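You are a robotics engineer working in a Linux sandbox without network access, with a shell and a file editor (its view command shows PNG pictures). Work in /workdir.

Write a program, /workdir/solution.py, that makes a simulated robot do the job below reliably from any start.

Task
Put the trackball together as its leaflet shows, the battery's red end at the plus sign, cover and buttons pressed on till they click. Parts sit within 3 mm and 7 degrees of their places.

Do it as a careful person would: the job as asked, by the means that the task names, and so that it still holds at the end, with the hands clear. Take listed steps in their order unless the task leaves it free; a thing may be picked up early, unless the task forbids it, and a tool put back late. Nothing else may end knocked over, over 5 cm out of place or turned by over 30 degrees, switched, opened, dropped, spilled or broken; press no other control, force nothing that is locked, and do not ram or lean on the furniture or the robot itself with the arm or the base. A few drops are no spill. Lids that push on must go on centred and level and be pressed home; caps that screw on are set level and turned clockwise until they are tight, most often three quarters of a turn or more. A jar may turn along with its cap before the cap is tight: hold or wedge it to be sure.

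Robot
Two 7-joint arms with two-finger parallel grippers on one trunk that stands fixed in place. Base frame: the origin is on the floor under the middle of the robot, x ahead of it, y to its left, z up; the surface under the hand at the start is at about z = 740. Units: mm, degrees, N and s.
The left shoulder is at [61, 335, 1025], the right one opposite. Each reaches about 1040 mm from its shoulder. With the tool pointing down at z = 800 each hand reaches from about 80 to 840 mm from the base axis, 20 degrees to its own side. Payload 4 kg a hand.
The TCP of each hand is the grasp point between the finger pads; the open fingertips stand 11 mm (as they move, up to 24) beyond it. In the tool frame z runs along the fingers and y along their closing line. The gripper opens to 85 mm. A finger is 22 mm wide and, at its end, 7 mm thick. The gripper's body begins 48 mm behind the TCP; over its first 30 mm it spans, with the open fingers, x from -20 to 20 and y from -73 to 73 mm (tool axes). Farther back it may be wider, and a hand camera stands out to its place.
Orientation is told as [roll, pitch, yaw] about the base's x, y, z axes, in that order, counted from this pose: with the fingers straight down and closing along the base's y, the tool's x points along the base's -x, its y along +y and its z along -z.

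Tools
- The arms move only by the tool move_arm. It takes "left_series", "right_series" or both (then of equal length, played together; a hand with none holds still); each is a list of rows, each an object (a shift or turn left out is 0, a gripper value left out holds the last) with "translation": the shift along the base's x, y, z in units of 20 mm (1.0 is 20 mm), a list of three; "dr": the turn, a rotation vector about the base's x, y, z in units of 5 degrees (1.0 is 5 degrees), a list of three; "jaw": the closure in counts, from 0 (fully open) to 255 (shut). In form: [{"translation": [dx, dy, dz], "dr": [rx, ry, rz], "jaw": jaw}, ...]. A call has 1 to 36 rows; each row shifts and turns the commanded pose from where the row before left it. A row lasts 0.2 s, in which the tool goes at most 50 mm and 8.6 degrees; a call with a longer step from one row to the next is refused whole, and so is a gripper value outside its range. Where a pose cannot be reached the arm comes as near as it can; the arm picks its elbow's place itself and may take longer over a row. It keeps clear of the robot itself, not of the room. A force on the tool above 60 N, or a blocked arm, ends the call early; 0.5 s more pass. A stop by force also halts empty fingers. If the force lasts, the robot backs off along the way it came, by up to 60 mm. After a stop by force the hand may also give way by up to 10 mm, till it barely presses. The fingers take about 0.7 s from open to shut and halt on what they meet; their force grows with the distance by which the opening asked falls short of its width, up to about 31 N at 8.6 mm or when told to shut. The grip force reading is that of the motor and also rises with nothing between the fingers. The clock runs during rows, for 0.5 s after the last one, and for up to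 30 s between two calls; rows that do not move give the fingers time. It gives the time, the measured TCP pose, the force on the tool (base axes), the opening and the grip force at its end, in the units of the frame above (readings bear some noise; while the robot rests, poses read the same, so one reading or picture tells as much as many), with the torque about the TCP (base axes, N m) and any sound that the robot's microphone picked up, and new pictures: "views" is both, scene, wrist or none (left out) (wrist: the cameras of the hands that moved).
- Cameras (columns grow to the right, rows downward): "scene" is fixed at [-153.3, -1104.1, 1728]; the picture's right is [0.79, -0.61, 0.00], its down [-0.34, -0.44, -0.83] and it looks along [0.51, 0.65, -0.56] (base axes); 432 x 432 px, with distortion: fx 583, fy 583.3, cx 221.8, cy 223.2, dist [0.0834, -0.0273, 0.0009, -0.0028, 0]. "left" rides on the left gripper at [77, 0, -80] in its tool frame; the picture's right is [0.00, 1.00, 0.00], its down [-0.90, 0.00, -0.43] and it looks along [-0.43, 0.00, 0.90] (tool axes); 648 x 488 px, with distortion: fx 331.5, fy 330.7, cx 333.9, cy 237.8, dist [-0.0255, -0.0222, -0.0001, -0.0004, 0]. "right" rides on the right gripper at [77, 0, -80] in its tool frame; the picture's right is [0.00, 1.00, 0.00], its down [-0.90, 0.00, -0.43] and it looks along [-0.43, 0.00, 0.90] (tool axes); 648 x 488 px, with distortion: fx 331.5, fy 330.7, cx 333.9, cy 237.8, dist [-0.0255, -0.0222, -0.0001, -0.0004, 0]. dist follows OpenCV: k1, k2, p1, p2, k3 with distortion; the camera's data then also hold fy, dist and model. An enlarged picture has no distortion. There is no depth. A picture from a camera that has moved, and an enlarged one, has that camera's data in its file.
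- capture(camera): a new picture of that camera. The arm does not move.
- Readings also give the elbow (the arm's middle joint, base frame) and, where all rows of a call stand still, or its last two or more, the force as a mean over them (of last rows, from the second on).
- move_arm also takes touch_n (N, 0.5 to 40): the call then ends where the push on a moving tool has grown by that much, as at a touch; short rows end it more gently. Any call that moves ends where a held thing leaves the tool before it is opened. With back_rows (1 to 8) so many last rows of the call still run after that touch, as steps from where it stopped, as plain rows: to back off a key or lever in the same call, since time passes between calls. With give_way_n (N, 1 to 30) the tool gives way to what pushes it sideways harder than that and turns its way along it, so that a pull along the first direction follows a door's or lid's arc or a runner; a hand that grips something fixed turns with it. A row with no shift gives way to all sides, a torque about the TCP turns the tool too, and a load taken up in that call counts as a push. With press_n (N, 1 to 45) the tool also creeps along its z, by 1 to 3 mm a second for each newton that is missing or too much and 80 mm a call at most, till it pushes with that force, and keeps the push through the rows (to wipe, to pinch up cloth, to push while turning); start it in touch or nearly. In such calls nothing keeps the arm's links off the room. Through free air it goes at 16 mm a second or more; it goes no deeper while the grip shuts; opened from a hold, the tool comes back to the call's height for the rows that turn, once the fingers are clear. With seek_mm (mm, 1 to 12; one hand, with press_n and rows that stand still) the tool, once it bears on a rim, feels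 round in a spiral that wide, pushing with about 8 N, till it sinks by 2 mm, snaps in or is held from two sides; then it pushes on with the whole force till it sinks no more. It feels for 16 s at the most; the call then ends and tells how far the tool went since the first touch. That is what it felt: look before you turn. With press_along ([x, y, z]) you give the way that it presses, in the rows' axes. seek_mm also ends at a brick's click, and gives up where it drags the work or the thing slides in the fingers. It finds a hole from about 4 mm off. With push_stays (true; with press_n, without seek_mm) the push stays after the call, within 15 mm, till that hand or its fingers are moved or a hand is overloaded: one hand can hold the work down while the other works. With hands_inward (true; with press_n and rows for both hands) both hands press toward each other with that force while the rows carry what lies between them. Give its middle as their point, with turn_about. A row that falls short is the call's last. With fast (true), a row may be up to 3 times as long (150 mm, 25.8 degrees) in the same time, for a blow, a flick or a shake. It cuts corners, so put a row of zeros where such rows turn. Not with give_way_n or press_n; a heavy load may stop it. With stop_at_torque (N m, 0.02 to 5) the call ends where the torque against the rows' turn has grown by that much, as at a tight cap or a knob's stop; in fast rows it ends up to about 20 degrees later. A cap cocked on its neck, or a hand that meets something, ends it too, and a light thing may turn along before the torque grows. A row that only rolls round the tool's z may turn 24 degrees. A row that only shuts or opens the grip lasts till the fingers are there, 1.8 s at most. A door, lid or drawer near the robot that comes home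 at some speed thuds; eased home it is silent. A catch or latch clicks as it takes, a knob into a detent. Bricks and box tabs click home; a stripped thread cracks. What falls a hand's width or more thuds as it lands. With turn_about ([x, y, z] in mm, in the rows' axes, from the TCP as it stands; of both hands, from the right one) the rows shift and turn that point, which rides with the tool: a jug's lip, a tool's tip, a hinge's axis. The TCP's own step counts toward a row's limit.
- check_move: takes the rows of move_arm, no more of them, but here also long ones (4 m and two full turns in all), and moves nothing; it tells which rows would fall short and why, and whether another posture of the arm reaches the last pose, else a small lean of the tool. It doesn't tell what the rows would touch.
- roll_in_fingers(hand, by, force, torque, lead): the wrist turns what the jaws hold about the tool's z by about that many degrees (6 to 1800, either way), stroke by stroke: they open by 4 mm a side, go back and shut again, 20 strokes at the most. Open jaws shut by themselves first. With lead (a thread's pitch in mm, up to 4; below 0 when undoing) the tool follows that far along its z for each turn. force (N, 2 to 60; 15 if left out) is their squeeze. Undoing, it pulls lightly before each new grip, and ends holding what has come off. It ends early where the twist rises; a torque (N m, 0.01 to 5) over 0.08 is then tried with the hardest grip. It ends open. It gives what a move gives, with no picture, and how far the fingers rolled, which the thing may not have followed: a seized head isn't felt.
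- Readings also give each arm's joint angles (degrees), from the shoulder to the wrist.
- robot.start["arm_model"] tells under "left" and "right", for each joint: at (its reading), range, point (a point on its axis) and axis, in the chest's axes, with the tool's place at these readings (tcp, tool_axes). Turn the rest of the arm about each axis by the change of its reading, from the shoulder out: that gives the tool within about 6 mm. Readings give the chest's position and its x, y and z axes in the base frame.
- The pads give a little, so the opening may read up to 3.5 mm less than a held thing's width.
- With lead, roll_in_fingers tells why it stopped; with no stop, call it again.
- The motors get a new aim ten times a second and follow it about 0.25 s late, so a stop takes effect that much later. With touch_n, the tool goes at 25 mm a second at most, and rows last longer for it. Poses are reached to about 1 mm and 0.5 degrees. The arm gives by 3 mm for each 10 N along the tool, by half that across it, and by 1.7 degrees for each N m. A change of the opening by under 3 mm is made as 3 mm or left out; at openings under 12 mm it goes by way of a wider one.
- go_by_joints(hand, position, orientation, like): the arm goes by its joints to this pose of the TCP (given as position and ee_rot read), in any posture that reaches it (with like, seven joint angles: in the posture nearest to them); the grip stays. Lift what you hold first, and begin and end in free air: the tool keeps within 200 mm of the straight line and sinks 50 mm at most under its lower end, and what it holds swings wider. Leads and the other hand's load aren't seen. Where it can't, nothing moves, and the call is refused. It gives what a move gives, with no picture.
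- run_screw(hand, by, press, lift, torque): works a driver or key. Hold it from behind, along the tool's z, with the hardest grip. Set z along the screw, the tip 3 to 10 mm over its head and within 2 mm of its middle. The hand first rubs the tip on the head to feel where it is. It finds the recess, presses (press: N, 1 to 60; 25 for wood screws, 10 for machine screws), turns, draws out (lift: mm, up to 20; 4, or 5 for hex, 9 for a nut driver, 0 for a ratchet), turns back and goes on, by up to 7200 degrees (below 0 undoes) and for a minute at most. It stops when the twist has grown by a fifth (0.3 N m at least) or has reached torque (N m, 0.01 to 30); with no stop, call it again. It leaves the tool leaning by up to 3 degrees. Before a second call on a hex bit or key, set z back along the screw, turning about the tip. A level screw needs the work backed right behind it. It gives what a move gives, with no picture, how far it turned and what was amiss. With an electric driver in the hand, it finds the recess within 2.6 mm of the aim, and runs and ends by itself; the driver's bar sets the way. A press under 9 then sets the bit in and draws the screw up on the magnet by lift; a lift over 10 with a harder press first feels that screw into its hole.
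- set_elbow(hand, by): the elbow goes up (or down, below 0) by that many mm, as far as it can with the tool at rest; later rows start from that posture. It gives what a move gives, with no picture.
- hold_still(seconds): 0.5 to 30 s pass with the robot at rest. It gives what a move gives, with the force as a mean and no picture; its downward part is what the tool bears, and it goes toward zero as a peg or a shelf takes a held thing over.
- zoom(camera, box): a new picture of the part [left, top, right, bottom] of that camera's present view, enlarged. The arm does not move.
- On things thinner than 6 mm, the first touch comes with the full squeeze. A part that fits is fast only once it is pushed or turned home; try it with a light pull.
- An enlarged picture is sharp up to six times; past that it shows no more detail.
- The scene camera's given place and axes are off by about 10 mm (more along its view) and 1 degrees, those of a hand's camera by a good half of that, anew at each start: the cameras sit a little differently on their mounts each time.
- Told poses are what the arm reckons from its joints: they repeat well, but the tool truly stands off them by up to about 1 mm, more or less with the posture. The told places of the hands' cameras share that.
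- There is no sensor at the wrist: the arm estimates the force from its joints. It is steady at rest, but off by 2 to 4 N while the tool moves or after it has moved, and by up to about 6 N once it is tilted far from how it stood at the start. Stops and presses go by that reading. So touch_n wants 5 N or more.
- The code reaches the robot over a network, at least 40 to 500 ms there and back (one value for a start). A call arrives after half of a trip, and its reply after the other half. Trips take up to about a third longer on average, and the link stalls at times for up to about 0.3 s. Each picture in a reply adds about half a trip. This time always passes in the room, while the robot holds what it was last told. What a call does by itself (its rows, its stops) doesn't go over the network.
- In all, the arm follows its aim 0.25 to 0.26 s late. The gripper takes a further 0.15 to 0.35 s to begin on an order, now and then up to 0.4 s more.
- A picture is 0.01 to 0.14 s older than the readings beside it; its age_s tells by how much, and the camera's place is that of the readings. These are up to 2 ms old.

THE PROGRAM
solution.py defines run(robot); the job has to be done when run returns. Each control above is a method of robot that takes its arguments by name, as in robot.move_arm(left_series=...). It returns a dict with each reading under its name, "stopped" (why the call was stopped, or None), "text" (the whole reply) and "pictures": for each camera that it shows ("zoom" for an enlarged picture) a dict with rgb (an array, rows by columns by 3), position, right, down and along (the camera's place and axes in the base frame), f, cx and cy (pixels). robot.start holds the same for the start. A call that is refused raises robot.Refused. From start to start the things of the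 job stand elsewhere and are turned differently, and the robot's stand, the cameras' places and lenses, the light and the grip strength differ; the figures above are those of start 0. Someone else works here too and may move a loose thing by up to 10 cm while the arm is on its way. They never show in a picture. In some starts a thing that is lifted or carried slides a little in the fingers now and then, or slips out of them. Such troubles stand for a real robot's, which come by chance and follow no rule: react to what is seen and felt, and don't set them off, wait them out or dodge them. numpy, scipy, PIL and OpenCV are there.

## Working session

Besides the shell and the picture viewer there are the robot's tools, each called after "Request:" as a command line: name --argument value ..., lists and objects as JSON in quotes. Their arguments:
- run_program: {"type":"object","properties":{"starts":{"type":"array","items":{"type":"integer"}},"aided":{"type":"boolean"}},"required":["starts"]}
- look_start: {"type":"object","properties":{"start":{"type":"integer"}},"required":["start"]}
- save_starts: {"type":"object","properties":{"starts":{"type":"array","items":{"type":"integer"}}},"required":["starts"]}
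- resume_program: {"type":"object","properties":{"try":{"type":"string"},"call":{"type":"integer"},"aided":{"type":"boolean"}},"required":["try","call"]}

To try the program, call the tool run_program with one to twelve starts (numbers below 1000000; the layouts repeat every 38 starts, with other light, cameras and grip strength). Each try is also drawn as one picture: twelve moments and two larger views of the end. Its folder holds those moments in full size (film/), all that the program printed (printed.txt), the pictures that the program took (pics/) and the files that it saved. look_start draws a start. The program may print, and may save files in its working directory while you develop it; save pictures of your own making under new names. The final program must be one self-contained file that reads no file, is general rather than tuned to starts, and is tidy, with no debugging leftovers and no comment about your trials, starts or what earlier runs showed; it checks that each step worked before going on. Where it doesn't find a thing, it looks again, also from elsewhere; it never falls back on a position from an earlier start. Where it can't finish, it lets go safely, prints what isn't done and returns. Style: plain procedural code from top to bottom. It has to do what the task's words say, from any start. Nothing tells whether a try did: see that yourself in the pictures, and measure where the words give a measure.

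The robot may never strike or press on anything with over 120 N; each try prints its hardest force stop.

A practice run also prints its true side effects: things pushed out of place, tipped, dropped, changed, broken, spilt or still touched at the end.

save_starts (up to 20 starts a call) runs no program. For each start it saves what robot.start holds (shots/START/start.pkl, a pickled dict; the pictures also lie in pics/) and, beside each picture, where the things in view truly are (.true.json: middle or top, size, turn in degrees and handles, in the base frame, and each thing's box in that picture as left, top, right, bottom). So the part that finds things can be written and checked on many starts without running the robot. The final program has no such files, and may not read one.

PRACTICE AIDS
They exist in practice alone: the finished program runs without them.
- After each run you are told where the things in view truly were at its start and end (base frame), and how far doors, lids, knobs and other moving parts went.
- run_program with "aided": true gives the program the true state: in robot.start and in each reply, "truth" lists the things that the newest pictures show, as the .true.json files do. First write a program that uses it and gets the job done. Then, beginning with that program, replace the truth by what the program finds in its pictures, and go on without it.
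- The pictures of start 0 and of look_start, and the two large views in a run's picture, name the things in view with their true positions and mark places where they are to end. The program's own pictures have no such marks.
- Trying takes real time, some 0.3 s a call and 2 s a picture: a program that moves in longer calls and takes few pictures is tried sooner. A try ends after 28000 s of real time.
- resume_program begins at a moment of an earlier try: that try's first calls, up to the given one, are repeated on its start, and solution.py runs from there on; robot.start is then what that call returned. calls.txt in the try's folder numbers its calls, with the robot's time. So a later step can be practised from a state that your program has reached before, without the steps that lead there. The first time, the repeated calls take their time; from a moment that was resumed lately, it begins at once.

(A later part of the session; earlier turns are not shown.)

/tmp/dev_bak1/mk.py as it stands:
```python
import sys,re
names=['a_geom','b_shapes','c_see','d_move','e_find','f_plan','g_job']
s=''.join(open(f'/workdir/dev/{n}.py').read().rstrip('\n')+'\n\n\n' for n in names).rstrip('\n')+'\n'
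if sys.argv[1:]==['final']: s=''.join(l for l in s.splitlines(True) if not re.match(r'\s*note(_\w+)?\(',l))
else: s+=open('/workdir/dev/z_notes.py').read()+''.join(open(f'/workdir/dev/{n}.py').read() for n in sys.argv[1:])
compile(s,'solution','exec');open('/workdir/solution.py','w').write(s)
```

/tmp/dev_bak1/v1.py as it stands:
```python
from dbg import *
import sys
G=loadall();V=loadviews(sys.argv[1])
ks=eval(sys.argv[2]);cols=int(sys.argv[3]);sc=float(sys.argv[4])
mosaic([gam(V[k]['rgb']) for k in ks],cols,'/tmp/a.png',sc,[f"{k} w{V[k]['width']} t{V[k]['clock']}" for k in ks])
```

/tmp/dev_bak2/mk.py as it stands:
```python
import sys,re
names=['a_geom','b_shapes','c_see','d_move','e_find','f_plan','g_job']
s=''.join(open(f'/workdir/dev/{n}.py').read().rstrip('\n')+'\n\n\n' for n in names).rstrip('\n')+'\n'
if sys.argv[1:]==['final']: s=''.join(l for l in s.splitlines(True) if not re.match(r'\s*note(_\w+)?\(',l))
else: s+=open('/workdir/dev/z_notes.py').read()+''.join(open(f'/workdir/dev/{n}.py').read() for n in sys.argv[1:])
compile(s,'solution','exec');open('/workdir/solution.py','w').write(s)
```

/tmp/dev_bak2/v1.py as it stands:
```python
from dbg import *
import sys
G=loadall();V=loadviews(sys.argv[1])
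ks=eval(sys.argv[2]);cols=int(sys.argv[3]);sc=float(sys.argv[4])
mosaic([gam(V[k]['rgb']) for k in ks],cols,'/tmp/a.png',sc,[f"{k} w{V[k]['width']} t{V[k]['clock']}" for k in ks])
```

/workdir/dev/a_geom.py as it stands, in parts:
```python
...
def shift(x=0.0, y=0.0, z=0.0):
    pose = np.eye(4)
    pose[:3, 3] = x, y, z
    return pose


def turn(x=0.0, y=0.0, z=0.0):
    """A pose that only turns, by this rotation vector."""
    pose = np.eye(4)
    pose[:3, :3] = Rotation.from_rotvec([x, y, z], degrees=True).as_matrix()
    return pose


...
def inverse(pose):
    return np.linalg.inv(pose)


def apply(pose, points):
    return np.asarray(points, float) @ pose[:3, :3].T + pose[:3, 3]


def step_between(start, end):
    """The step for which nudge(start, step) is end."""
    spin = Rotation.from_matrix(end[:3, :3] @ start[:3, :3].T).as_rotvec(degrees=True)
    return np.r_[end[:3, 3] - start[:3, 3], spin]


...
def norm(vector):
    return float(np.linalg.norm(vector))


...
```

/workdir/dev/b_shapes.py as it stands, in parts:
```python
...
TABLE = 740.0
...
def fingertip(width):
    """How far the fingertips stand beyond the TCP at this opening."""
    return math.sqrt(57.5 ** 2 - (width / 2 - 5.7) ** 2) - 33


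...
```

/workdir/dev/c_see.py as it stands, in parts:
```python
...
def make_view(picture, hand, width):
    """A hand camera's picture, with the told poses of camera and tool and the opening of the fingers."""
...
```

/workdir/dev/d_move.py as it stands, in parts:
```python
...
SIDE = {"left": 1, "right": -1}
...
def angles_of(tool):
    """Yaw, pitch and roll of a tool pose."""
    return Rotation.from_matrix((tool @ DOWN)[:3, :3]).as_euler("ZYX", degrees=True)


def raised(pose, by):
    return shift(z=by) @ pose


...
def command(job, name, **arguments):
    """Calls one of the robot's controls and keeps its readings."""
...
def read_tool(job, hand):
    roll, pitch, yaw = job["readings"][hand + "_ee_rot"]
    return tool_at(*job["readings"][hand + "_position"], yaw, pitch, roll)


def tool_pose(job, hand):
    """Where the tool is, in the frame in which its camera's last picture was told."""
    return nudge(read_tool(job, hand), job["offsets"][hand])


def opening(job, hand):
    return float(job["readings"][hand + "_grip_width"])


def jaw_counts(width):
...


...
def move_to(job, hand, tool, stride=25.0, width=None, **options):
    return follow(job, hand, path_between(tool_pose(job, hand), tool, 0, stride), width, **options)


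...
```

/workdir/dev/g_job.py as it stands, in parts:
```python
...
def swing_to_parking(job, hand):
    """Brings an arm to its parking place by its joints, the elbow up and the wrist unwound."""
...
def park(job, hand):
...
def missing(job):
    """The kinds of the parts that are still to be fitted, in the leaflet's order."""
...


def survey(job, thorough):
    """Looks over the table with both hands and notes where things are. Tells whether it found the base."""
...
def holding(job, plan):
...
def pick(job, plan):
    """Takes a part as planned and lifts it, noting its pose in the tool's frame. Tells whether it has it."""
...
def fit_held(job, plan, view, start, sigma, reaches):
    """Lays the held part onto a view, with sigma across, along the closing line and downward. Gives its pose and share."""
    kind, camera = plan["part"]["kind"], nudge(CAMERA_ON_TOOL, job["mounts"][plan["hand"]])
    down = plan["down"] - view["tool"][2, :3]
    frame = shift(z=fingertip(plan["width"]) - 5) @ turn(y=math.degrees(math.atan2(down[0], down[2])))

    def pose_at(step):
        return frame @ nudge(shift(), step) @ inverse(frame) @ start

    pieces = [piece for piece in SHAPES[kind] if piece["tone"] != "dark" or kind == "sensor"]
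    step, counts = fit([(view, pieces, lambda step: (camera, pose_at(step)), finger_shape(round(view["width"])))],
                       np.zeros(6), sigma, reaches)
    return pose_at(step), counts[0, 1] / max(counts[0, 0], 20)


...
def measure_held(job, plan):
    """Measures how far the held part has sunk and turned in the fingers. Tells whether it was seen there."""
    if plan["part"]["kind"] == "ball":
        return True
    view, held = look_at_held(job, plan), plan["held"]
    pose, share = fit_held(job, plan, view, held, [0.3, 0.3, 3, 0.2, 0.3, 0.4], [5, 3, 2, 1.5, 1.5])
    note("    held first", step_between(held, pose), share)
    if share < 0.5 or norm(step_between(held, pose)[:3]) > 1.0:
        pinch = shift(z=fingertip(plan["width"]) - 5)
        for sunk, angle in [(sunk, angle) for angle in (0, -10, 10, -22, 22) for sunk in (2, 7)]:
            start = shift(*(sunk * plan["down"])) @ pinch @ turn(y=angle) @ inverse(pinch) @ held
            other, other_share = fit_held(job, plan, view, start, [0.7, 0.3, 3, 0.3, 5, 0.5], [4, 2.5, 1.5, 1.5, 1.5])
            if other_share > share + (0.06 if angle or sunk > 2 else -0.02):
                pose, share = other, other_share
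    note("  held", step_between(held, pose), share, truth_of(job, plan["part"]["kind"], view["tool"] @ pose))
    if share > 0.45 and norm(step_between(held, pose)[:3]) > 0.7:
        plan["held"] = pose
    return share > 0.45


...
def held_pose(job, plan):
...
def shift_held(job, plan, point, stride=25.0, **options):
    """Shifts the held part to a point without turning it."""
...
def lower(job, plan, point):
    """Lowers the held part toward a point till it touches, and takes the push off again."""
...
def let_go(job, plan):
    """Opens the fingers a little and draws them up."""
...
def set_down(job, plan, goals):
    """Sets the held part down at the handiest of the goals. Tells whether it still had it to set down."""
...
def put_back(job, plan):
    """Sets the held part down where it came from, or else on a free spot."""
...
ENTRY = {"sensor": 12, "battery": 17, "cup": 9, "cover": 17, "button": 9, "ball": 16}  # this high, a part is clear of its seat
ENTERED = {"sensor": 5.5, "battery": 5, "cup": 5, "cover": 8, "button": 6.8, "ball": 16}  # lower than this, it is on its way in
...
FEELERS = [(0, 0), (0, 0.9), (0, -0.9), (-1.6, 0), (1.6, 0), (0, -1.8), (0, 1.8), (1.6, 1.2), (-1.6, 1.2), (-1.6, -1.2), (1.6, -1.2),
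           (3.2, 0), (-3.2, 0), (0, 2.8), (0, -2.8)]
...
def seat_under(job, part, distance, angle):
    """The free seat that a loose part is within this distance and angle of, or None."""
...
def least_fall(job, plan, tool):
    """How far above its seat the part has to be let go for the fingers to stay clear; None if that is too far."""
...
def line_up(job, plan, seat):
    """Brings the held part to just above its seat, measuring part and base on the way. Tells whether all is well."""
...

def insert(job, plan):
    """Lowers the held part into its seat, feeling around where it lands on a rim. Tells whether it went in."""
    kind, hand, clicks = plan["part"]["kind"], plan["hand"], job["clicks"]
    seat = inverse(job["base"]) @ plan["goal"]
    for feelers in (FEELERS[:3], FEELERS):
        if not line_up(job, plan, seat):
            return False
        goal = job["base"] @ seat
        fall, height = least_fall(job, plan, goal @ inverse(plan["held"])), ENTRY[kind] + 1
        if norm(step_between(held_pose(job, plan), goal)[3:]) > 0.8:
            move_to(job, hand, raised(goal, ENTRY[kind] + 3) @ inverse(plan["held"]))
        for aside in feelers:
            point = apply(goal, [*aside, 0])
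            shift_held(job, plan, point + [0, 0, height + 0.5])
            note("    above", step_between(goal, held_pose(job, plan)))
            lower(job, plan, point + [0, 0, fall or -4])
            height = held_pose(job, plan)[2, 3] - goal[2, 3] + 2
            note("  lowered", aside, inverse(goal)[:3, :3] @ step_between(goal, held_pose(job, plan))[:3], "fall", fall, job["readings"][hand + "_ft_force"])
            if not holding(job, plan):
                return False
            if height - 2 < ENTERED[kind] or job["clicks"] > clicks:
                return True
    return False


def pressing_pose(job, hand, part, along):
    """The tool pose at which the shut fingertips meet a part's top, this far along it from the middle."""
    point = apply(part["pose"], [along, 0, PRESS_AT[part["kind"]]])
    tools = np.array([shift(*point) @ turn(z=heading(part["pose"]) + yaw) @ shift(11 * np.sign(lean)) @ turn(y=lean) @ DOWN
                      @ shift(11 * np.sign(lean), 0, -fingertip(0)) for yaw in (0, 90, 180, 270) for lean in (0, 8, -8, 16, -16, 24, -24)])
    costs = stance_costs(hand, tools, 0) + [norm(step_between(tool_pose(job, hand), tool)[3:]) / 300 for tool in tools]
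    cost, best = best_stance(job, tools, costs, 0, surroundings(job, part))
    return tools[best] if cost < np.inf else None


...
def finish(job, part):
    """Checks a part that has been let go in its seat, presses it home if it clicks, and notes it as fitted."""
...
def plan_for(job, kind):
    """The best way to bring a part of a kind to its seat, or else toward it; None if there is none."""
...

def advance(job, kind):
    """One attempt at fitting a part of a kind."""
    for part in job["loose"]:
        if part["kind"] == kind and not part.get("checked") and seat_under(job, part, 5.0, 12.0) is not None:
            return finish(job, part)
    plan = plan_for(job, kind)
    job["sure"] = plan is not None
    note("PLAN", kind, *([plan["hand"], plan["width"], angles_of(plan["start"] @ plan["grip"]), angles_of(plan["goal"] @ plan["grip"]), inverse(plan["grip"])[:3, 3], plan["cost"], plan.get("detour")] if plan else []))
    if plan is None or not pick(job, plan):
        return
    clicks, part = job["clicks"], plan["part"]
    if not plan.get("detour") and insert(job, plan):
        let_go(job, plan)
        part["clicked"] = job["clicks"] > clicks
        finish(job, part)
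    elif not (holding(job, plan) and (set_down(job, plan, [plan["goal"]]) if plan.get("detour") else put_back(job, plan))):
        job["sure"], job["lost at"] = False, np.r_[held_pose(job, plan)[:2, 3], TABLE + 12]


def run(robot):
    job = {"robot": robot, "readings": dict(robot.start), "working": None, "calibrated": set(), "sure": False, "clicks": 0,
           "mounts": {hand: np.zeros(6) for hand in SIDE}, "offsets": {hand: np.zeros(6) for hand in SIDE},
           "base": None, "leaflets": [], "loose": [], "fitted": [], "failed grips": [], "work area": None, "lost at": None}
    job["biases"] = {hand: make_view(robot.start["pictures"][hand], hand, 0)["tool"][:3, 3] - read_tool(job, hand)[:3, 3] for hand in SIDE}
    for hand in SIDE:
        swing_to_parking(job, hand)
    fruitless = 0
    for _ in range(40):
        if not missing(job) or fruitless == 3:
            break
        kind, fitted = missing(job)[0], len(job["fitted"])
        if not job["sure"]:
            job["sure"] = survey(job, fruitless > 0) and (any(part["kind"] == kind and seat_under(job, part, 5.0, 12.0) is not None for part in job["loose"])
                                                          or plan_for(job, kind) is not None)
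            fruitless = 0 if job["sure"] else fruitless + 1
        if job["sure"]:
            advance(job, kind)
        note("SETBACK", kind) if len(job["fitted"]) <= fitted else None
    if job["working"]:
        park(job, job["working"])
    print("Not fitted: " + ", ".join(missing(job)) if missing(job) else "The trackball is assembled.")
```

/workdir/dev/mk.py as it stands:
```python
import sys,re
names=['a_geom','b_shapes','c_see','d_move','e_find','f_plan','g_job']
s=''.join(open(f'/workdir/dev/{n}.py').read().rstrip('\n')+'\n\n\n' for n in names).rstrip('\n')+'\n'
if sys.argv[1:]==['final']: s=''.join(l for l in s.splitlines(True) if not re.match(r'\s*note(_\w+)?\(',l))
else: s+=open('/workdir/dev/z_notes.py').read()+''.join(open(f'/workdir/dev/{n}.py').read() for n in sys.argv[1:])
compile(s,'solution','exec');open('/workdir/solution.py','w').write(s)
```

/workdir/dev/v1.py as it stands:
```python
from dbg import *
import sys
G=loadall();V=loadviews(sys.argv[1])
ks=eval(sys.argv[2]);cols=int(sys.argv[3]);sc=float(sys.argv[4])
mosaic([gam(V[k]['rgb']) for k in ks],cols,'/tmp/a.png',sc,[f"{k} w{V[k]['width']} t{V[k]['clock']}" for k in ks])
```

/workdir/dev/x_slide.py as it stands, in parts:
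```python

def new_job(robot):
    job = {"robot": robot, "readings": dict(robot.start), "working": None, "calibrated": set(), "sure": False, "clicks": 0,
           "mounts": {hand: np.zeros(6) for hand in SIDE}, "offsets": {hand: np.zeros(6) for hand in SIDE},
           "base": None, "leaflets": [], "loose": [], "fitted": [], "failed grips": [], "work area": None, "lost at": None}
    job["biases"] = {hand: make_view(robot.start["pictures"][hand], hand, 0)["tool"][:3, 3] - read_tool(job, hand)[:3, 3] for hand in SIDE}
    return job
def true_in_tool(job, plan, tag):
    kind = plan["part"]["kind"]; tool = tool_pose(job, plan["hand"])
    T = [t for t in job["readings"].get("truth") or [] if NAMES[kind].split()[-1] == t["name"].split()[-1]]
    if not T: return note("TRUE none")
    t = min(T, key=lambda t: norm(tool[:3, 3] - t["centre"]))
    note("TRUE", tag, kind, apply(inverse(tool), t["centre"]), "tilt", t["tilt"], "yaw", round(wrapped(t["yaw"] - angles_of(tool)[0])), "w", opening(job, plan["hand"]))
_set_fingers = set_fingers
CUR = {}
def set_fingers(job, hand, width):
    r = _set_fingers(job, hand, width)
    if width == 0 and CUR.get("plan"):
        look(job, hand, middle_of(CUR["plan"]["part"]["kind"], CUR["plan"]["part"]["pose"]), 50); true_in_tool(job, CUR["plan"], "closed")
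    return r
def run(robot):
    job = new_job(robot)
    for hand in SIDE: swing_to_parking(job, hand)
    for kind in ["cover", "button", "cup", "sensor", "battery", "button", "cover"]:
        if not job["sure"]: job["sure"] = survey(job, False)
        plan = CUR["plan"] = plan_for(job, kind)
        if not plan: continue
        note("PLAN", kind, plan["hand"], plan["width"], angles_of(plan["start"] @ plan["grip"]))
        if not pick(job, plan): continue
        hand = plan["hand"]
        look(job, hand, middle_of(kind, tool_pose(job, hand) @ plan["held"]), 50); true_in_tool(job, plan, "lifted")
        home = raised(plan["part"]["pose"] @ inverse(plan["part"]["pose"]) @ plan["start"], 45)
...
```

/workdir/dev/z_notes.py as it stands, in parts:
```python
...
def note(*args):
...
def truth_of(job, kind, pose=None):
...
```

```bash
cd /workdir/dev && python3 - <<'EOF'
s=open('g_job.py').read()
a=s.index('def insert');b=s.index('def pressing_pose')
s=s[:a]+'''def insert(job, plan):
    """Lowers the held part into its seat, feeling around where it lands on a rim. Tells whether it went in."""
    kind, clicks = plan["part"]["kind"], job["clicks"]
    seat = inverse(job["base"]) @ plan["goal"]
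    for feelers in (FEELERS[:3], FEELERS):
        if not line_up(job, plan, seat):
            return False
        goal, height = job["base"] @ seat, ENTRY[kind] - 2
        fall = least_fall(job, plan, goal @ inverse(plan["held"]))
        if norm(step_between(held_pose(job, plan), goal)[3:]) > 0.9:
            move_to(job, plan["hand"], raised(goal, ENTRY[kind] + 3) @ inverse(plan["held"]))
        for along, across in feelers:
            point = apply(goal, [along, across, 0])
            shift_held(job, plan, point + [0, 0, height + 2.5])
            note("    above", inverse(goal)[:3, :3] @ step_between(goal, held_pose(job, plan))[:3], step_between(goal, held_pose(job, plan))[3:])
            lower(job, plan, point + [0, 0, fall or -4])
            height = held_pose(job, plan)[2, 3] - goal[2, 3]
            note("  lowered", (along, across), inverse(goal)[:3, :3] @ step_between(goal, held_pose(job, plan))[:3], "fall", fall, job["readings"][plan["hand"] + "_ft_force"])
            if not holding(job, plan):
                return False
            if height < max(ENTERED[kind], fall + 1.3) or job["clicks"] > clicks:
                return True
    return False


'''+s[b:]
s=s.replace('''    down = plan["down"] - view["tool"][2, :3]
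    frame = shift(z=fingertip(plan["width"]) - 5) @ turn(y=math.degrees(math.atan2(down[0], down[2])))
''','''    downs = np.array([plan["down"], -view["tool"][2, :3]])
    frame = shift(z=fingertip(plan["width"]) - 5) @ turn(y=math.degrees(math.atan2(downs[:, 0].sum(), downs[:, 2].sum())))
    sigma = np.add(sigma, np.eye(6)[0] * sigma[2] * norm(downs[0] - downs[1]) / 2)
''')
s=s.replace('''    if share > 0.45 and norm(step_between(held, pose)[:3]) > 0.7:
        plan["held"] = pose
''','''    plan["down"] = -view["tool"][2, :3]
    if share > 0.45 and norm(step_between(held, pose)[:3]) > 0.7:
        plan["held"] = pose
''')
a=s.index('def run(robot)')
s=s[:a]+'''def new_job(robot):
    """All that is known and kept track of while the job is done."""
    job = {"robot": robot, "readings": dict(robot.start), "working": None, "clicks": 0,
           "calibrated": set(), "mounts": {hand: np.zeros(6) for hand in SIDE}, "offsets": {hand: np.zeros(6) for hand in SIDE},
           "base": None, "leaflets": [], "loose": [], "fitted": [], "work area": None,
           "sure": False, "lost at": None, "failed grips": []}
    job["biases"] = {hand: make_view(robot.start["pictures"][hand], hand, 0)["tool"][:3, 3] - read_tool(job, hand)[:3, 3]
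                     for hand in SIDE}
    return job


def run(robot):
    job = new_job(robot)
    for hand in SIDE:
        swing_to_parking(job, hand)
    fruitless = 0
    for _ in range(40):
        if not missing(job) or fruitless == 4:
            break
        fitted, surveyed = len(job["fitted"]), not job["sure"]
        job["sure"] = job["sure"] or survey(job, fruitless > 0)
        if job["sure"] and advance(job, missing(job)[0]):
            fruitless = 0
        else:
            job["sure"], fruitless = False, fruitless + surveyed
        note("SETBACK", missing(job)[:1]) if len(job["fitted"]) <= fitted else None
    if job["working"]:
        park(job, job["working"])
    print("Not fitted: " + ", ".join(missing(job)) if missing(job) else "The trackball is assembled.")
'''
a=s.index('def advance');b=s.index('def new_job')
s=s[:a]+'''def move_part(job, plan):
    """Takes a part and brings it to its seat or its wayside spot; where that fails, it is set down again."""
    if not pick(job, plan):
        return
    clicks, part = job["clicks"], plan["part"]
    if not plan.get("detour") and insert(job, plan):
        let_go(job, plan)
        part["clicked"] = job["clicks"] > clicks
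        finish(job, part)
    elif not (holding(job, plan) and (set_down(job, plan, [plan["goal"]]) if plan.get("detour") else put_back(job, plan))):
        job["sure"], job["lost at"] = False, np.r_[held_pose(job, plan)[:2, 3], TABLE + 12]


def advance(job, kind):
    """One attempt at fitting a part of a kind. Tells whether there was anything to try."""
    for part in job["loose"]:
        if part["kind"] == kind and not part.get("checked") and seat_under(job, part, 5.0, 12.0) is not None:
            finish(job, part)
            return True
    plan = plan_for(job, kind)
    note("PLAN", kind, *([plan["hand"], plan["width"], angles_of(plan["start"] @ plan["grip"]), angles_of(plan["goal"] @ plan["grip"]), inverse(plan["grip"])[:3, 3], plan["cost"], plan.get("detour")] if plan else []))
    if plan is not None:
        move_part(job, plan)
    return plan is not None


'''+s[b:]
open('g_job.py','w').write(s)
EOF
python3 mk.py && (python3 t9.py $(seq 0 2 37) > /tmp/t9a.txt & python3 t9.py $(seq 1 2 37) > /tmp/t9b.txt; wait; sort -n /tmp/t9a.txt /tmp/t9b.txt)
```

```text
0 sen r w24 -0/-0 c1.3|batD l w50 10/10 c3.4|cup r w52 10/10 c0.4|cov r w38 -0/-0 c0.3|but r w52 -0/-0 c3.0|but r w52 5/5 c3.1|bal r w44 0/-0 c0.8 8.0
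1 sen l w24 -0/-0 c1.3|bat l w14 -0/-0 c3.1|cup l w52 0/-0 c0.0|cov l w38 -0/-0 c0.3|but r w20 -0/-0 c3.2|but r w20 -0/-0 c3.2|bal r w44 0/-0 c0.8 8.4
2 sen l w24 -0/-0 c1.3|bat l w14 -0/-0 c3.1|cup l w52 -0/-0 c0.0|cov l w38 -0/-0 c0.3|but r w20 -0/-0 c3.2|but r w20 -0/-0 c3.2|bal r w44 0/-0 c0.8 6.7
3 sen l w24 -0/-0 c1.3|bat l w14 -0/-0 c1.0|cup l w52 -0/-0 c0.0|cov l w38 -0/-0 c0.3|but r w52 -0/-0 c3.0|but r w20 0/-0 c3.2|bal r w44 0/-0 c0.8 6.6
4 sen l w24 -0/-0 c1.3|bat l w14 -0/-0 c1.0|cup l w52 0/-0 c0.0|cov l w38 -0/-0 c0.3|but r w20 -0/-0 c3.2|but l w20 -0/-0 c3.2|bal r w44 -0/-0 c0.8 7.4
5 sen l w24 -0/-0 c1.3|bat l w14 -0/-0 c1.0|cup l w52 -0/-0 c0.0|cov l w38 -0/-0 c0.3|but l w20 -0/0 c3.2|but l w20 0/0 c3.2|bal r w44 0/-0 c0.8 6.2
6 sen l w24 -0/-0 c1.3|bat l w14 0/-0 c1.0|cup l w52 -0/-0 c0.0|cov l w38 -0/-0 c0.3|but l w20 -0/-0 c3.2|but l w20 -0/-0 c3.2|bal l w44 5/5 c0.9 6.3
7 sen r w24 -0/-0 c1.3|bat l w14 -0/-0 c1.1|cup l w52 0/-0 c0.1|cov r w38 -0/-0 c0.3|but r w52 -0/-0 c3.0|but r w52 -0/-0 c3.0|bal r w44 0/-0 c0.8 5.3
8 sen l w24 -0/-0 c1.3|bat l w14 0/-0 c1.0|cup l w52 -0/-0 c0.0|cov l w38 -0/-0 c0.3|but l w20 -0/-0 c3.2|but r w20 -0/-0 c3.2|bal r w44 -0/-0 c0.8 7.4
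9 sen l w24 -0/-0 c1.3|bat l w14 -0/-0 c3.1|cup l w52 -0/-0 c0.0|cov r w38 -0/-0 c0.3|but r w52 0/-0 c3.0|but l w20 0/-0 c3.2|bal r w44 5/5 c0.9 5.1
10 sen l w24 -0/-0 c1.3|bat l w14 -0/-0 c1.0|cup l w52 -0/-0 c0.0|cov l w38 -0/-0 c0.3|but l w52 -35/55 c11.9|but r w52 -42/48 c12.0|bal r w44 5/5 c1.3 1.6
11 sen l w24 -0/-0 c2.3|bat l w14 -0/-0 c1.0|cup l w52 5/5 c0.1|cov l w38 -0/-0 c0.3|but r w52 5/5 c3.1|but l w20 5/5 c4.2|bal r w44 5/5 c1.2 5.0
12 sen l w24 -0/-0 c1.3|bat l w14 -0/-0 c1.0|cup l w52 -0/-0 c0.0|cov l w38 -0/-0 c0.3|but r w52 -0/0 c3.0|but r w20 -0/-0 c3.2|bal r w44 0/-0 c0.8 7.1
13 sen l w24 -0/-0 c1.3|bat l w14 -5/-5 c1.5|cup l w52 -0/-0 c0.0|cov r w38 -5/-5 c0.5|but l w20 -0/-0 c3.2|but l w52 10/10 c3.4|bal r w44 10/10 c1.5 3.8
14 sen l w24 -0/-0 c1.6|bat l w14 -0/-0 c3.1|cup l w52 5/5 c0.1|cov l w38 -0/-0 c0.3|but r w52 -0/-0 c3.1|but l w20 5/5 c4.0|bal r w44 10/10 c1.5 5.7
15 sen l w24 -0/-0 c1.3|bat l w14 -0/-0 c1.0|cup l w52 -0/-0 c0.0|cov l w38 -0/-0 c0.3|but r w20 0/-0 c3.2|but l w20 10/10 c4.5|bal r w44 0/-0 c0.8 6.2
16 sen l w24 -0/-0 c1.3|bat l w14 0/-0 c1.0|cup l w52 -0/-0 c0.0|cov r w38 -0/-0 c0.3|but r w20 -0/-0 c3.2|but r w20 -0/-0 c3.2|bal r w44 0/-0 c0.8 7.2
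17 sen l w24 0/-0 c1.3|bat l w14 -0/-0 c1.0|cup l w52 -0/-0 c0.0|cov r w38 -0/-0 c0.3|but r w52 -0/-0 c3.0|but l w20 -0/-0 c3.2|bal r w44 -0/-0 c0.8 6.8
18 sen l w24 -0/-0 c1.3|bat l w14 -0/-0 c1.0|cup l w52 0/-0 c0.0|cov l w38 5/5 c1.3|but l w20 -0/0 c3.2|but l w20 -0/0 c3.2|bal r w44 0/-0 c0.8 7.6
19 sen l w24 -0/-0 c1.3|bat l w14 -0/-0 c1.0|cup l w52 -0/-0 c0.0|cov r w38 -0/-0 c0.3|but r w52 -0/-0 c3.0|but l w20 -0/-0 c3.2|bal r w44 0/-0 c0.8 7.5
20 sen l w24 0/-0 c1.3|bat l w14 -0/-0 c3.1|cup l w52 -0/-0 c0.0|cov l w38 -0/-0 c0.3|but r w52 -0/-0 c3.0|but l w20 -0/-0 c3.2|bal r w44 0/-0 c0.9 5.9
21 sen r w24 0/-0 c1.3|bat l w14 -0/-0 c3.1|cup r w52 0/-0 c0.0|cov r w38 -0/-0 c0.3|but r w52 -0/-0 c3.0|but r w52 -0/-0 c3.0|bal r w44 0/-0 c0.8 5.4
22 sen l w24 -0/-0 c1.3|bat l w14 -0/-0 c1.1|cup l w52 -0/-0 c0.0|cov l w38 -0/-0 c0.3|but l w20 -0/-0 c3.2|but l w52 -28/62 c13.2|bal l w44 -5/-5 c0.9 2.9
23 sen l w24 -0/-0 c1.7|bat l w14 -0/-0 c1.0|cup l w52 0/-0 c0.0|cov l w38 -0/-0 c1.5|but r w20 -0/-0 c3.2|but r w20 -0/-0 c3.2|bal r w44 0/-0 c0.8 9.2
24 sen l w24 -0/-0 c1.3|bat l w14 10/10 c2.3|cup l w52 -0/-0 c0.0|cov r w38 -0/-0 c0.3|but r w52 -0/-0 c3.0|but r w52 0/-0 c3.0|bal r w44 0/-0 c0.8 5.0
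25 sen l w24 -0/-0 c1.6|bat l w14 -0/-0 c3.1|cup l w52 5/5 c0.1|cov l w38 -0/-0 c0.3|but l w20 5/5 c3.5|but r w20 10/10 c4.3|bal l w44 10/10 c1.8 5.1
26 sen l w24 0/-0 c1.3|bat l w14 -0/-0 c3.1|cup l w52 0/-0 c0.0|cov l w38 -0/-0 c0.3|but l w20 5/5 c3.5|but l w52 -15/-15 c4.2|bal l w44 -10/-10 c1.4 6.2
27 sen l w24 0/-0 c1.3|bat l w14 -0/-0 c3.1|cup l w52 -0/-0 c0.0|cov l w38 -0/-0 c0.3|but l w20 -0/-0 c3.2|but l w52 -0/-0 c3.0|bal l w44 -0/-0 c0.8 6.5
28 sen l w24 -0/-0 c1.3|bat l w14 -0/-0 c1.0|cup l w52 -0/-0 c0.0|cov l w38 -0/-0 c0.3|but l w20 -0/-0 c3.2|but r w20 -0/-0 c3.3|bal r w44 0/-0 c0.8 7.2
29 sen l w24 -0/-0 c2.2|bat r w14 0/-0 c1.0|cup l w52 -0/-0 c0.0|cov r w38 -0/-0 c0.3|but r w20 -0/-0 c3.2|but r w20 -0/-0 c3.2|bal r w44 0/-0 c0.8 8.7
30 sen l w24 0/-0 c1.3|bat l w14 -0/-0 c1.1|cup l w52 -0/-0 c0.0|cov l w38 -0/-0 c0.3|but l w20 -0/-0 c3.2|but r w20 -0/-0 c3.2|bal r w44 0/-0 c0.8 7.5
31 sen l w24 5/5 c3.5|bat l w14 -0/-0 c3.1|cup l w52 -0/-0 c0.0|cov l w38 -0/-0 c0.3|but l w20 -0/0 c3.2|but r w20 -0/0 c3.2|bal l w44 -0/-0 c0.8 7.8
32 sen r w24 -0/-0 c1.4|bat l w14 -0/-0 c1.6|cup r w52 -0/-0 c0.1|cov r w38 -0/-0 c0.3|but r w52 -0/-0 c3.0|but r w52 -5/-5 c3.3|bal r w44 5/5 c0.9 4.7
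33 sen l w24 -10/-10 c2.9|bat l w14 -0/-0 c1.0|cup l w52 5/5 c0.2|cov l w38 -0/-0 c0.3|but l w20 0/-0 c3.5|but r w20 10/10 c4.3|bal r w44 15/15 c2.0 4.5
34 sen l w24 -0/-0 c1.3|bat l w14 -0/-0 c3.1|cup l w52 -0/-0 c0.0|cov l w38 -0/-0 c0.3|but l w20 -0/-0 c3.2|but r w20 -0/-0 c3.2|bal r w44 0/-0 c0.8 7.8
35 sen l w24 0/-0 c1.3|bat l w14 -0/-0 c1.1|cup l w52 -0/-0 c0.0|cov l w38 0/-0 c0.3|but l w20 -0/-0 c3.2|but l w20 -0/-0 c3.2|bal l w44 -0/-0 c0.8 7.0
36 sen l w24 -0/-0 c1.6|bat l w14 -0/-0 c1.0|cup l w52 5/5 c0.1|cov l w38 -0/-0 c0.3|but l w52 -0/-0 c3.0|but l w20 5/5 c3.7|bal l w44 10/10 c1.9 4.9
37 sen l w24 -0/-0 c1.3|bat l w14 -0/-0 c1.0|cup l w52 -0/-0 c0.0|cov l w38 0/-0 c0.3|but r w52 -0/-0 c3.0|but r w20 5/5 c3.5|bal r w44 5/5 c0.9 5.7
```

```bash
cd /workdir/dev && python3 v1.py 022_start0 "[21,22,23]" 3 0.8
```

```text
(no output)
```

View /tmp/a.png

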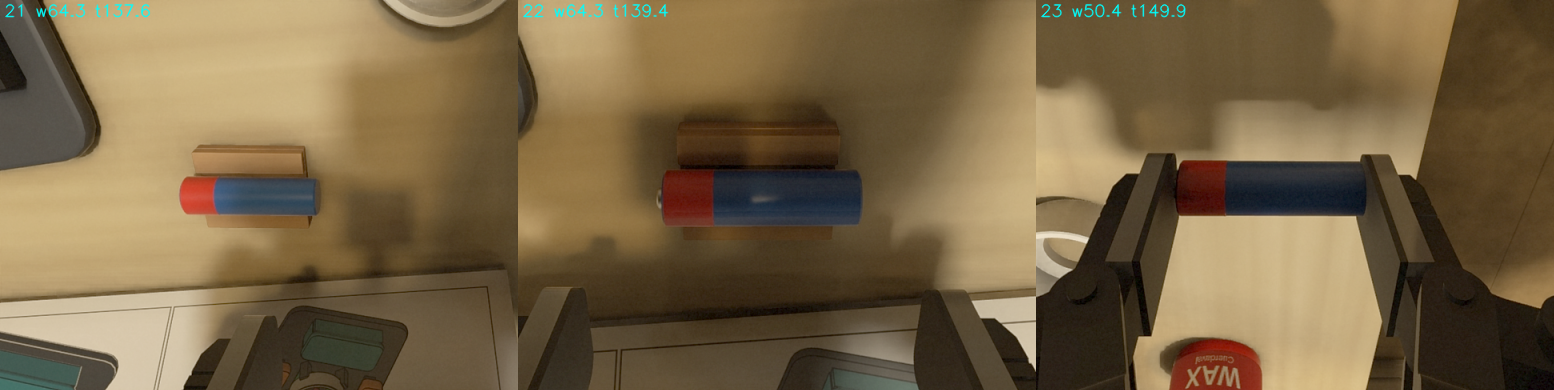

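```bash
cd /workdir/dev && cat > x_drop.py <<'EOF'

_carry, _follow = carry, follow
DROP = {"done": [], "now": None, "rng": None}
DROP_KINDS = ["sensor", "battery", "cup", "cover", "button", "ball"]
def carry(job, plan, pose):
    key = (plan["part"]["kind"], len(job["fitted"]))
    if DROP["rng"] is None: DROP["rng"] = np.random.default_rng(int(job["robot"].start["pictures"]["left"]["rgb"].sum()))
    if key not in DROP["done"] and key[0] in DROP_KINDS:
        DROP["done"].append(key); DROP["now"] = plan
    return _carry(job, plan, pose)
def follow(job, hand, path, width=None, **options):
    plan = DROP["now"]
    if plan is None or plan["hand"] != hand: return _follow(job, hand, path, width, **options)
    DROP["now"] = None
    rng = DROP["rng"]; f = rng.uniform(0.1, 1.0) if rng.random() < 0.6 else rng.uniform(0.75, 1.0)
    k = max(2, round(f * len(path))); path = path[:k]
    if len(path) > 30: _follow(job, hand, path[:-10]); path = path[-10:]
    rows = []
    for start, end in zip([tool_pose(job, hand)] + path, path):
        step = step_between(start, end)
        rows.append({"translation": (step[:3] / 20).tolist(), "dr": (step[3:] / 5).tolist()})
    rows[max(len(rows) - 3, 0)]["jaw"] = jaw_counts(min(opening(job, hand) + 8, 85))
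    reply = command(job, "move_arm", **{hand + "_series": rows + [{}, {}]})
    set_fingers(job, hand, 0)
    note("DROPPED", plan["part"]["kind"], f, "at", held_pose(job, plan)[:3, 3], "rel", (inverse(job["base"]) @ held_pose(job, plan))[:3, 3], "opening", opening(job, hand))
    return dict(reply, stopped="left the tool")
_note_state = note_state
def note_state(job):
    _note_state(job)
    kind = missing(job)[0]
    note("TRUTH", kind, truth_of(job, kind), [truth_of(job, kind, p["pose"]) for p in job["loose"] if p["kind"] == kind])
EOF
python3 mk.py x_drop
```

```text
(no output)
```

Request:
run_program --starts '[1,7,9,19]' --aided true

```text
start 1: the program ran to its end; ended at 1172 s after 557 calls; force stops 0; side effects: none; picture: runs/024_start1/film.png
truly, at the start (base frame, mm): trackball base middle [535.0, -55.0, 754.0], turned -83.0 degrees; sensor board middle [636.0, 158.0, 745.0], turned -83.0 degrees; blue battery middle [632.0, 75.0, 751.0], turned -111.0 degrees; bearing cup middle [555.0, 136.0, 748.0], turned 15.0 degrees; trackball ball middle [630.0, -231.0, 762.0], turned -30.0 degrees; palm cover middle [467.0, -200.0, 752.0], turned -19.0 degrees; click button middle [555.0, -166.0, 758.0], turned -92.0 degrees; click button middle [554.0, -210.0, 758.0], turned -92.0 degrees; green damper box middle [496.0, -385.0, 758.0], turned -93.0 degrees; card cradle middle [632.0, 75.0, 744.0], turned -111.0 degrees; button holder middle [555.0, -188.0, 747.0], turned -92.0 degrees; ball stand middle [631.0, -185.0, 744.0], turned -90.0 degrees; wax tin middle [501.0, 255.0, 758.0], turned -90.0 degrees; red spring box middle [401.0, -385.0, 758.0], turned -85.0 degrees; orange stabiliser box middle [486.0, -495.0,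 758.0], turned -87.0 degrees; trackball leaflet middle [782.0, -40.0, 873.0], turned -90.0 degrees
truly, at the end (base frame, mm): trackball base middle [535.0, -55.0, 754.0], turned -83.0 degrees; sensor board middle [561.0, -52.0, 755.0], turned -83.0 degrees; bearing cup middle [561.0, -52.0, 769.0], turned -38.0 degrees; trackball ball middle [591.0, -1075.0, 762.0], turned 133.0 degrees; palm cover middle [492.0, -61.0, 763.0], turned -83.0 degrees; click button middle [550.0, -6.0, 763.0], turned 97.0 degrees; click button middle [563.0, -99.0, 763.0], turned -83.0 degrees; purple cable box middle [391.0, -495.0, 758.0], turned -96.0 degrees; polish bottle middle [501.0, 395.0, 793.0], turned -90.0 degrees; teal keycap box middle [296.0, -495.0, 758.0], turned -86.0 degrees; red spring box middle [401.0, -385.0, 758.0], turned -85.0 degrees; orange stabiliser box middle [478.0, -497.0, 758.0], turned -87.0 degrees; yellow switch box middle [306.0, -385.0, 758.0], turned -98.0 degrees; green damper box middle [496.0, -385.0, 758.0], turned -93.0 degrees; oil bottle middle [501.0, 328.0, 778.0], turned -90.0 degrees; brown carton left wall middle [376.0, -675.0, 748.0], turned to 2.0 degrees (shut 90.0, open 0.0)
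truly, parts that move: brown carton left wall turns from 90 (shut) to 0 (open) degrees: 2 at the start, 2 to 2 on the way, 2 at the end; brown carton left top flap turns from 90 (shut) to 0 (open) degrees: 0 at the start, 0 to 0 on the way, 0 at the end; brown carton left bottom flap turns from 90 (shut) to 0 (open) degrees: 0 at the start, 0 to 0 on the way, 0 at the end
103.2 SETBACK ['sensor']
223.9 SETBACK ['battery']
331.4 SETBACK ['cup']
445.7 SETBACK ['cover']
608.7 SETBACK ['button']
733.4 SETBACK ['button']
808.6 SETBACK ['button']
900.4 SETBACK ['ball']
934.8 SETBACK ['ball']
1013.0 SETBACK ['ball']
1089.1 SETBACK ['ball']
1164.3 SETBACK ['ball']
Not fitted: ball

start 7: the program ran to its end; ended at 416 s after 181 calls; force stops 0; side effects: none; picture: runs/024_start7/film.png
truly, at the start (base frame, mm): trackball base middle [638.0, -34.0, 754.0], turned -179.0 degrees; sensor board middle [615.0, 74.0, 745.0], turned 175.0 degrees; blue battery middle [738.0, 155.0, 747.0], turned -154.0 degrees; bearing cup middle [593.0, 180.0, 748.0], turned 156.0 degrees; trackball ball middle [734.0, -222.0, 762.0], turned -106.0 degrees; palm cover middle [560.0, -183.0, 752.0], turned -92.0 degrees; click button middle [658.0, -148.0, 758.0], turned -92.0 degrees; click button middle [656.0, -254.0, 751.0], turned 43.0 degrees; wax tin middle [601.0, 255.0, 758.0], turned -90.0 degrees; oil bottle middle [601.0, 328.0, 778.0], turned -90.0 degrees; red spring box middle [501.0, -385.0, 758.0], turned -85.0 degrees; yellow switch box middle [406.0, -385.0, 758.0], turned -98.0 degrees; green damper box middle [596.0, -385.0, 758.0], turned -93.0 degrees; polish bottle middle [601.0, 395.0, 793.0], turned -90.0 degrees; button holder middle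 [657.0, -170.0, 747.0], turned -92.0 degrees; card cradle middle [741.0, 100.0, 744.0], turned -90.0 degrees
truly, at the end (base frame, mm): trackball base middle [638.0, -34.0, 754.0], turned -179.0 degrees; sensor board middle [643.0, 44.0, 746.0], turned 90.0 degrees; blue battery middle [738.0, 155.0, 747.0], turned -154.0 degrees; bearing cup middle [593.0, 180.0, 748.0], turned 156.0 degrees; trackball ball middle [734.0, -222.0, 762.0], turned -106.0 degrees; palm cover middle [560.0, -183.0, 752.0], turned -92.0 degrees; click button middle [658.0, -148.0, 758.0], turned -92.0 degrees; click button middle [656.0, -254.0, 751.0], turned 43.0 degrees; teal keycap box middle [396.0, -495.0, 758.0], turned -86.0 degrees; yellow switch box middle [406.0, -385.0, 758.0], turned -98.0 degrees; purple cable box middle [491.0, -495.0, 758.0], turned -96.0 degrees; red spring box middle [501.0, -385.0, 758.0], turned -85.0 degrees; polish bottle middle [601.0, 395.0, 793.0], turned -90.0 degrees; orange stabiliser box middle [586.0, -495.0, 758.0], turned -87.0 degrees; brown carton left bottom flap middle [391.0, -675.0, 748.0], turned to 0.0 degrees (shut 90.0, open 0.0); green damper box middle [596.0, -385.0, 758.0], turned -93.0 degrees
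truly, parts that move: brown carton left bottom flap turns from 90 (shut) to 0 (open) degrees: 0 at the start, 0 to 0 on the way, 0 at the end; brown carton left wall turns from 90 (shut) to 0 (open) degrees: 2 at the start, 2 to 2 on the way, 2 at the end
92.3 SETBACK ['sensor']
120.4 SETBACK ['sensor']
197.7 SETBACK ['sensor']
288.0 SETBACK ['sensor']
380.2 SETBACK ['sensor']
Not fitted: sensor, battery, cup, cover, button, button, ball

start 9: the program ran to its end; ended at 1437 s after 1027 calls; force stops 0; side effects: none; picture: runs/024_start9/film.png
truly, at the start (base frame, mm): trackball base middle [643.0, 32.0, 754.0], turned -83.0 degrees; sensor board middle [599.0, 236.0, 745.0], turned 111.0 degrees; blue battery middle [690.0, 191.0, 751.0], turned -119.0 degrees; bearing cup middle [616.0, 152.0, 748.0], turned -175.0 degrees; trackball ball middle [739.0, -189.0, 762.0], turned 47.0 degrees; palm cover middle [566.0, -205.0, 752.0], turned -20.0 degrees; click button middle [563.0, -94.0, 751.0], turned -117.0 degrees; click button middle [672.0, -183.0, 757.0], turned 155.0 degrees; red spring box middle [501.0, -335.0, 758.0], turned -85.0 degrees; yellow switch box middle [406.0, -335.0, 758.0], turned -98.0 degrees; green damper box middle [596.0, -335.0, 758.0], turned -93.0 degrees; button holder middle [659.0, -144.0, 747.0], turned -91.0 degrees; purple cable box middle [491.0, -445.0, 758.0], turned -96.0 degrees; orange stabiliser box middle [586.0, -445.0, 758.0], turned -87.0 degrees; wax tin middle [601.0, 305.0, 758.0], turned -90.0 degrees; teal keycap box middle [396.0, -445.0, 758.0], turned -86.0 degrees
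truly, at the end (base frame, mm): trackball base middle [643.0, 32.0, 754.0], turned -83.0 degrees; sensor board middle [668.0, 35.0, 755.0], turned 97.0 degrees; blue battery middle [600.0, 27.0, 757.0], turned -83.0 degrees; bearing cup middle [669.0, 36.0, 769.0], turned -153.0 degrees; trackball ball middle [739.0, -189.0, 762.0], turned 47.0 degrees; palm cover middle [597.0, 110.0, 757.0], turned -175.0 degrees; click button middle [576.0, -151.0, 750.0], turned -133.0 degrees; click button middle [672.0, -183.0, 757.0], turned 155.0 degrees; teal keycap box middle [396.0, -445.0, 758.0], turned -86.0 degrees; purple cable box middle [491.0, -445.0, 758.0], turned -96.0 degrees; yellow switch box middle [406.0, -335.0, 758.0], turned -98.0 degrees; brown carton left bottom flap middle [391.0, -625.0, 748.0], turned to 0.0 degrees (shut 90.0, open 0.0); red spring box middle [501.0, -335.0, 758.0], turned -85.0 degrees; polish bottle middle [601.0, 445.0, 793.0], turned -90.0 degrees; brown carton left wall middle [476.0, -625.0, 748.0], turned to 2.0 degrees (shut 90.0, open 0.0); orange stabiliser box middle [586.0, -445.0, 758.0], turned -87.0 degrees
truly, parts that move: brown carton left bottom flap turns from 90 (shut) to 0 (open) degrees: 0 at the start, 0 to 0 on the way, 0 at the end; brown carton left wall turns from 90 (shut) to 0 (open) degrees: 2 at the start, 2 to 2 on the way, 2 at the end; brown carton front bottom flap turns from 90 (shut) to 0 (open) degrees: 0 at the start, 0 to 0 on the way, 0 at the end; brown carton left top flap turns from 90 (shut) to 0 (open) degrees: 0 at the start, 0 to 0 on the way, 0 at the end
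83.3 SETBACK ['sensor']
156.9 SETBACK ['sensor']
204.9 SETBACK ['battery']
296.1 SETBACK ['cup']
401.6 SETBACK ['cover']
442.5 SETBACK ['cover']
445.7 SETBACK ['cover']
512.8 SETBACK ['cover']
516.5 SETBACK ['cover']
546.2 SETBACK ['cover']
552.9 SETBACK ['cover']
614.6 SETBACK ['cover']
617.5 SETBACK ['cover']
655.8 SETBACK ['cover']
722.8 SETBACK ['cover']
785.0 SETBACK ['cover']
788.1 SETBACK ['cover']
810.0 SETBACK ['cover']
872.7 SETBACK ['cover']
875.7 SETBACK ['cover']
887.5 SETBACK ['cover']
930.6 SETBACK ['cover']
966.4 SETBACK ['cover']
969.3 SETBACK ['cover']
972.4 SETBACK ['cover']
988.7 SETBACK ['cover']
1004.4 SETBACK ['cover']
1045.0 SETBACK ['cover']
1112.5 SETBACK ['cover']
1181.5 SETBACK ['cover']
1198.8 SETBACK ['cover']
1227.5 SETBACK ['cover']
1342.2 SETBACK ['cover']
1365.3 SETBACK ['cover']
1387.1 SETBACK ['cover']
1409.6 SETBACK ['cover']
1431.6 SETBACK ['cover']
Not fitted: cover, button, button, ball

start 19: the program ran to its end; ended at 1008 s after 532 calls; force stops 0; side effects: none; picture: runs/024_start19/film.png
truly, at the start (base frame, mm): trackball base middle [560.0, -18.0, 754.0], turned -99.0 degrees; sensor board middle [440.0, -34.0, 745.0], turned 4.0 degrees; blue battery middle [550.0, 159.0, 747.0], turned -42.0 degrees; bearing cup middle [459.0, -168.0, 748.0], turned 104.0 degrees; trackball ball middle [648.0, -94.0, 762.0], turned 176.0 degrees; palm cover middle [479.0, -255.0, 752.0], turned 6.0 degrees; click button middle [547.0, -140.0, 758.0], turned -90.0 degrees; click button middle [570.0, -257.0, 751.0], turned -61.0 degrees; wax tin middle [501.0, 255.0, 758.0], turned -90.0 degrees; oil bottle middle [501.0, 328.0, 778.0], turned -90.0 degrees; polish bottle middle [501.0, 395.0, 793.0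], turned -90.0 degrees; card cradle middle [641.0, 100.0, 744.0], turned -90.0 degrees; care box middle [701.0, 315.0, 755.0], turned -90.0 degrees; button holder middle [547.0, -162.0, 747.0], turned -90.0 degrees; red spring box middle [401.0, -385.0, 758.0], turned -85.0 degrees; green damper box middle [496.0, -385.0, 758.0], turned -93.0 degrees
truly, at the end (base frame, mm): trackball base middle [560.0, -17.0, 754.0], turned -99.0 degrees; sensor board middle [586.0, -22.0, 755.0], turned 81.0 degrees; bearing cup middle [585.0, -22.0, 769.0], turned -101.0 degrees; trackball ball middle [648.0, -94.0, 762.0], turned 176.0 degrees; palm cover middle [518.0, -10.0, 763.0], turned -99.0 degrees; click button middle [589.0, 25.0, 763.0], turned 81.0 degrees; click button middle [593.0, -113.0, 750.0], turned -134.0 degrees; purple cable box middle [391.0, -495.0, 758.0], turned -96.0 degrees; polish bottle middle [501.0, 395.0, 793.0], turned -90.0 degrees; red spring box middle [401.0, -385.0, 758.0], turned -85.0 degrees; teal keycap box middle [296.0, -495.0, 758.0], turned -86.0 degrees; orange stabiliser box middle [486.0, -495.0, 758.0], turned -87.0 degrees; yellow switch box middle [306.0, -385.0, 758.0], turned -98.0 degrees; green damper box middle [496.0, -385.0, 758.0], turned -93.0 degrees; oil bottle middle [501.0, 328.0, 778.0], turned -90.0 degrees; brown carton left wall middle [376.0, -675.0, 748.0], turned to 2.0 degrees (shut 90.0, open 0.0)
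truly, parts that move: brown carton left wall turns from 90 (shut) to 0 (open) degrees: 2 at the start, 2 to 2 on the way, 2 at the end
86.3 SETBACK ['sensor']
169.5 SETBACK ['sensor']
232.8 SETBACK ['battery']
314.6 SETBACK ['cup']
416.1 SETBACK ['cover']
445.3 SETBACK ['cover']
640.7 SETBACK ['button']
723.0 SETBACK ['button']
758.7 SETBACK ['button']
832.2 SETBACK ['button']
907.1 SETBACK ['button']
982.2 SETBACK ['button']
Not fitted: button, ball
```

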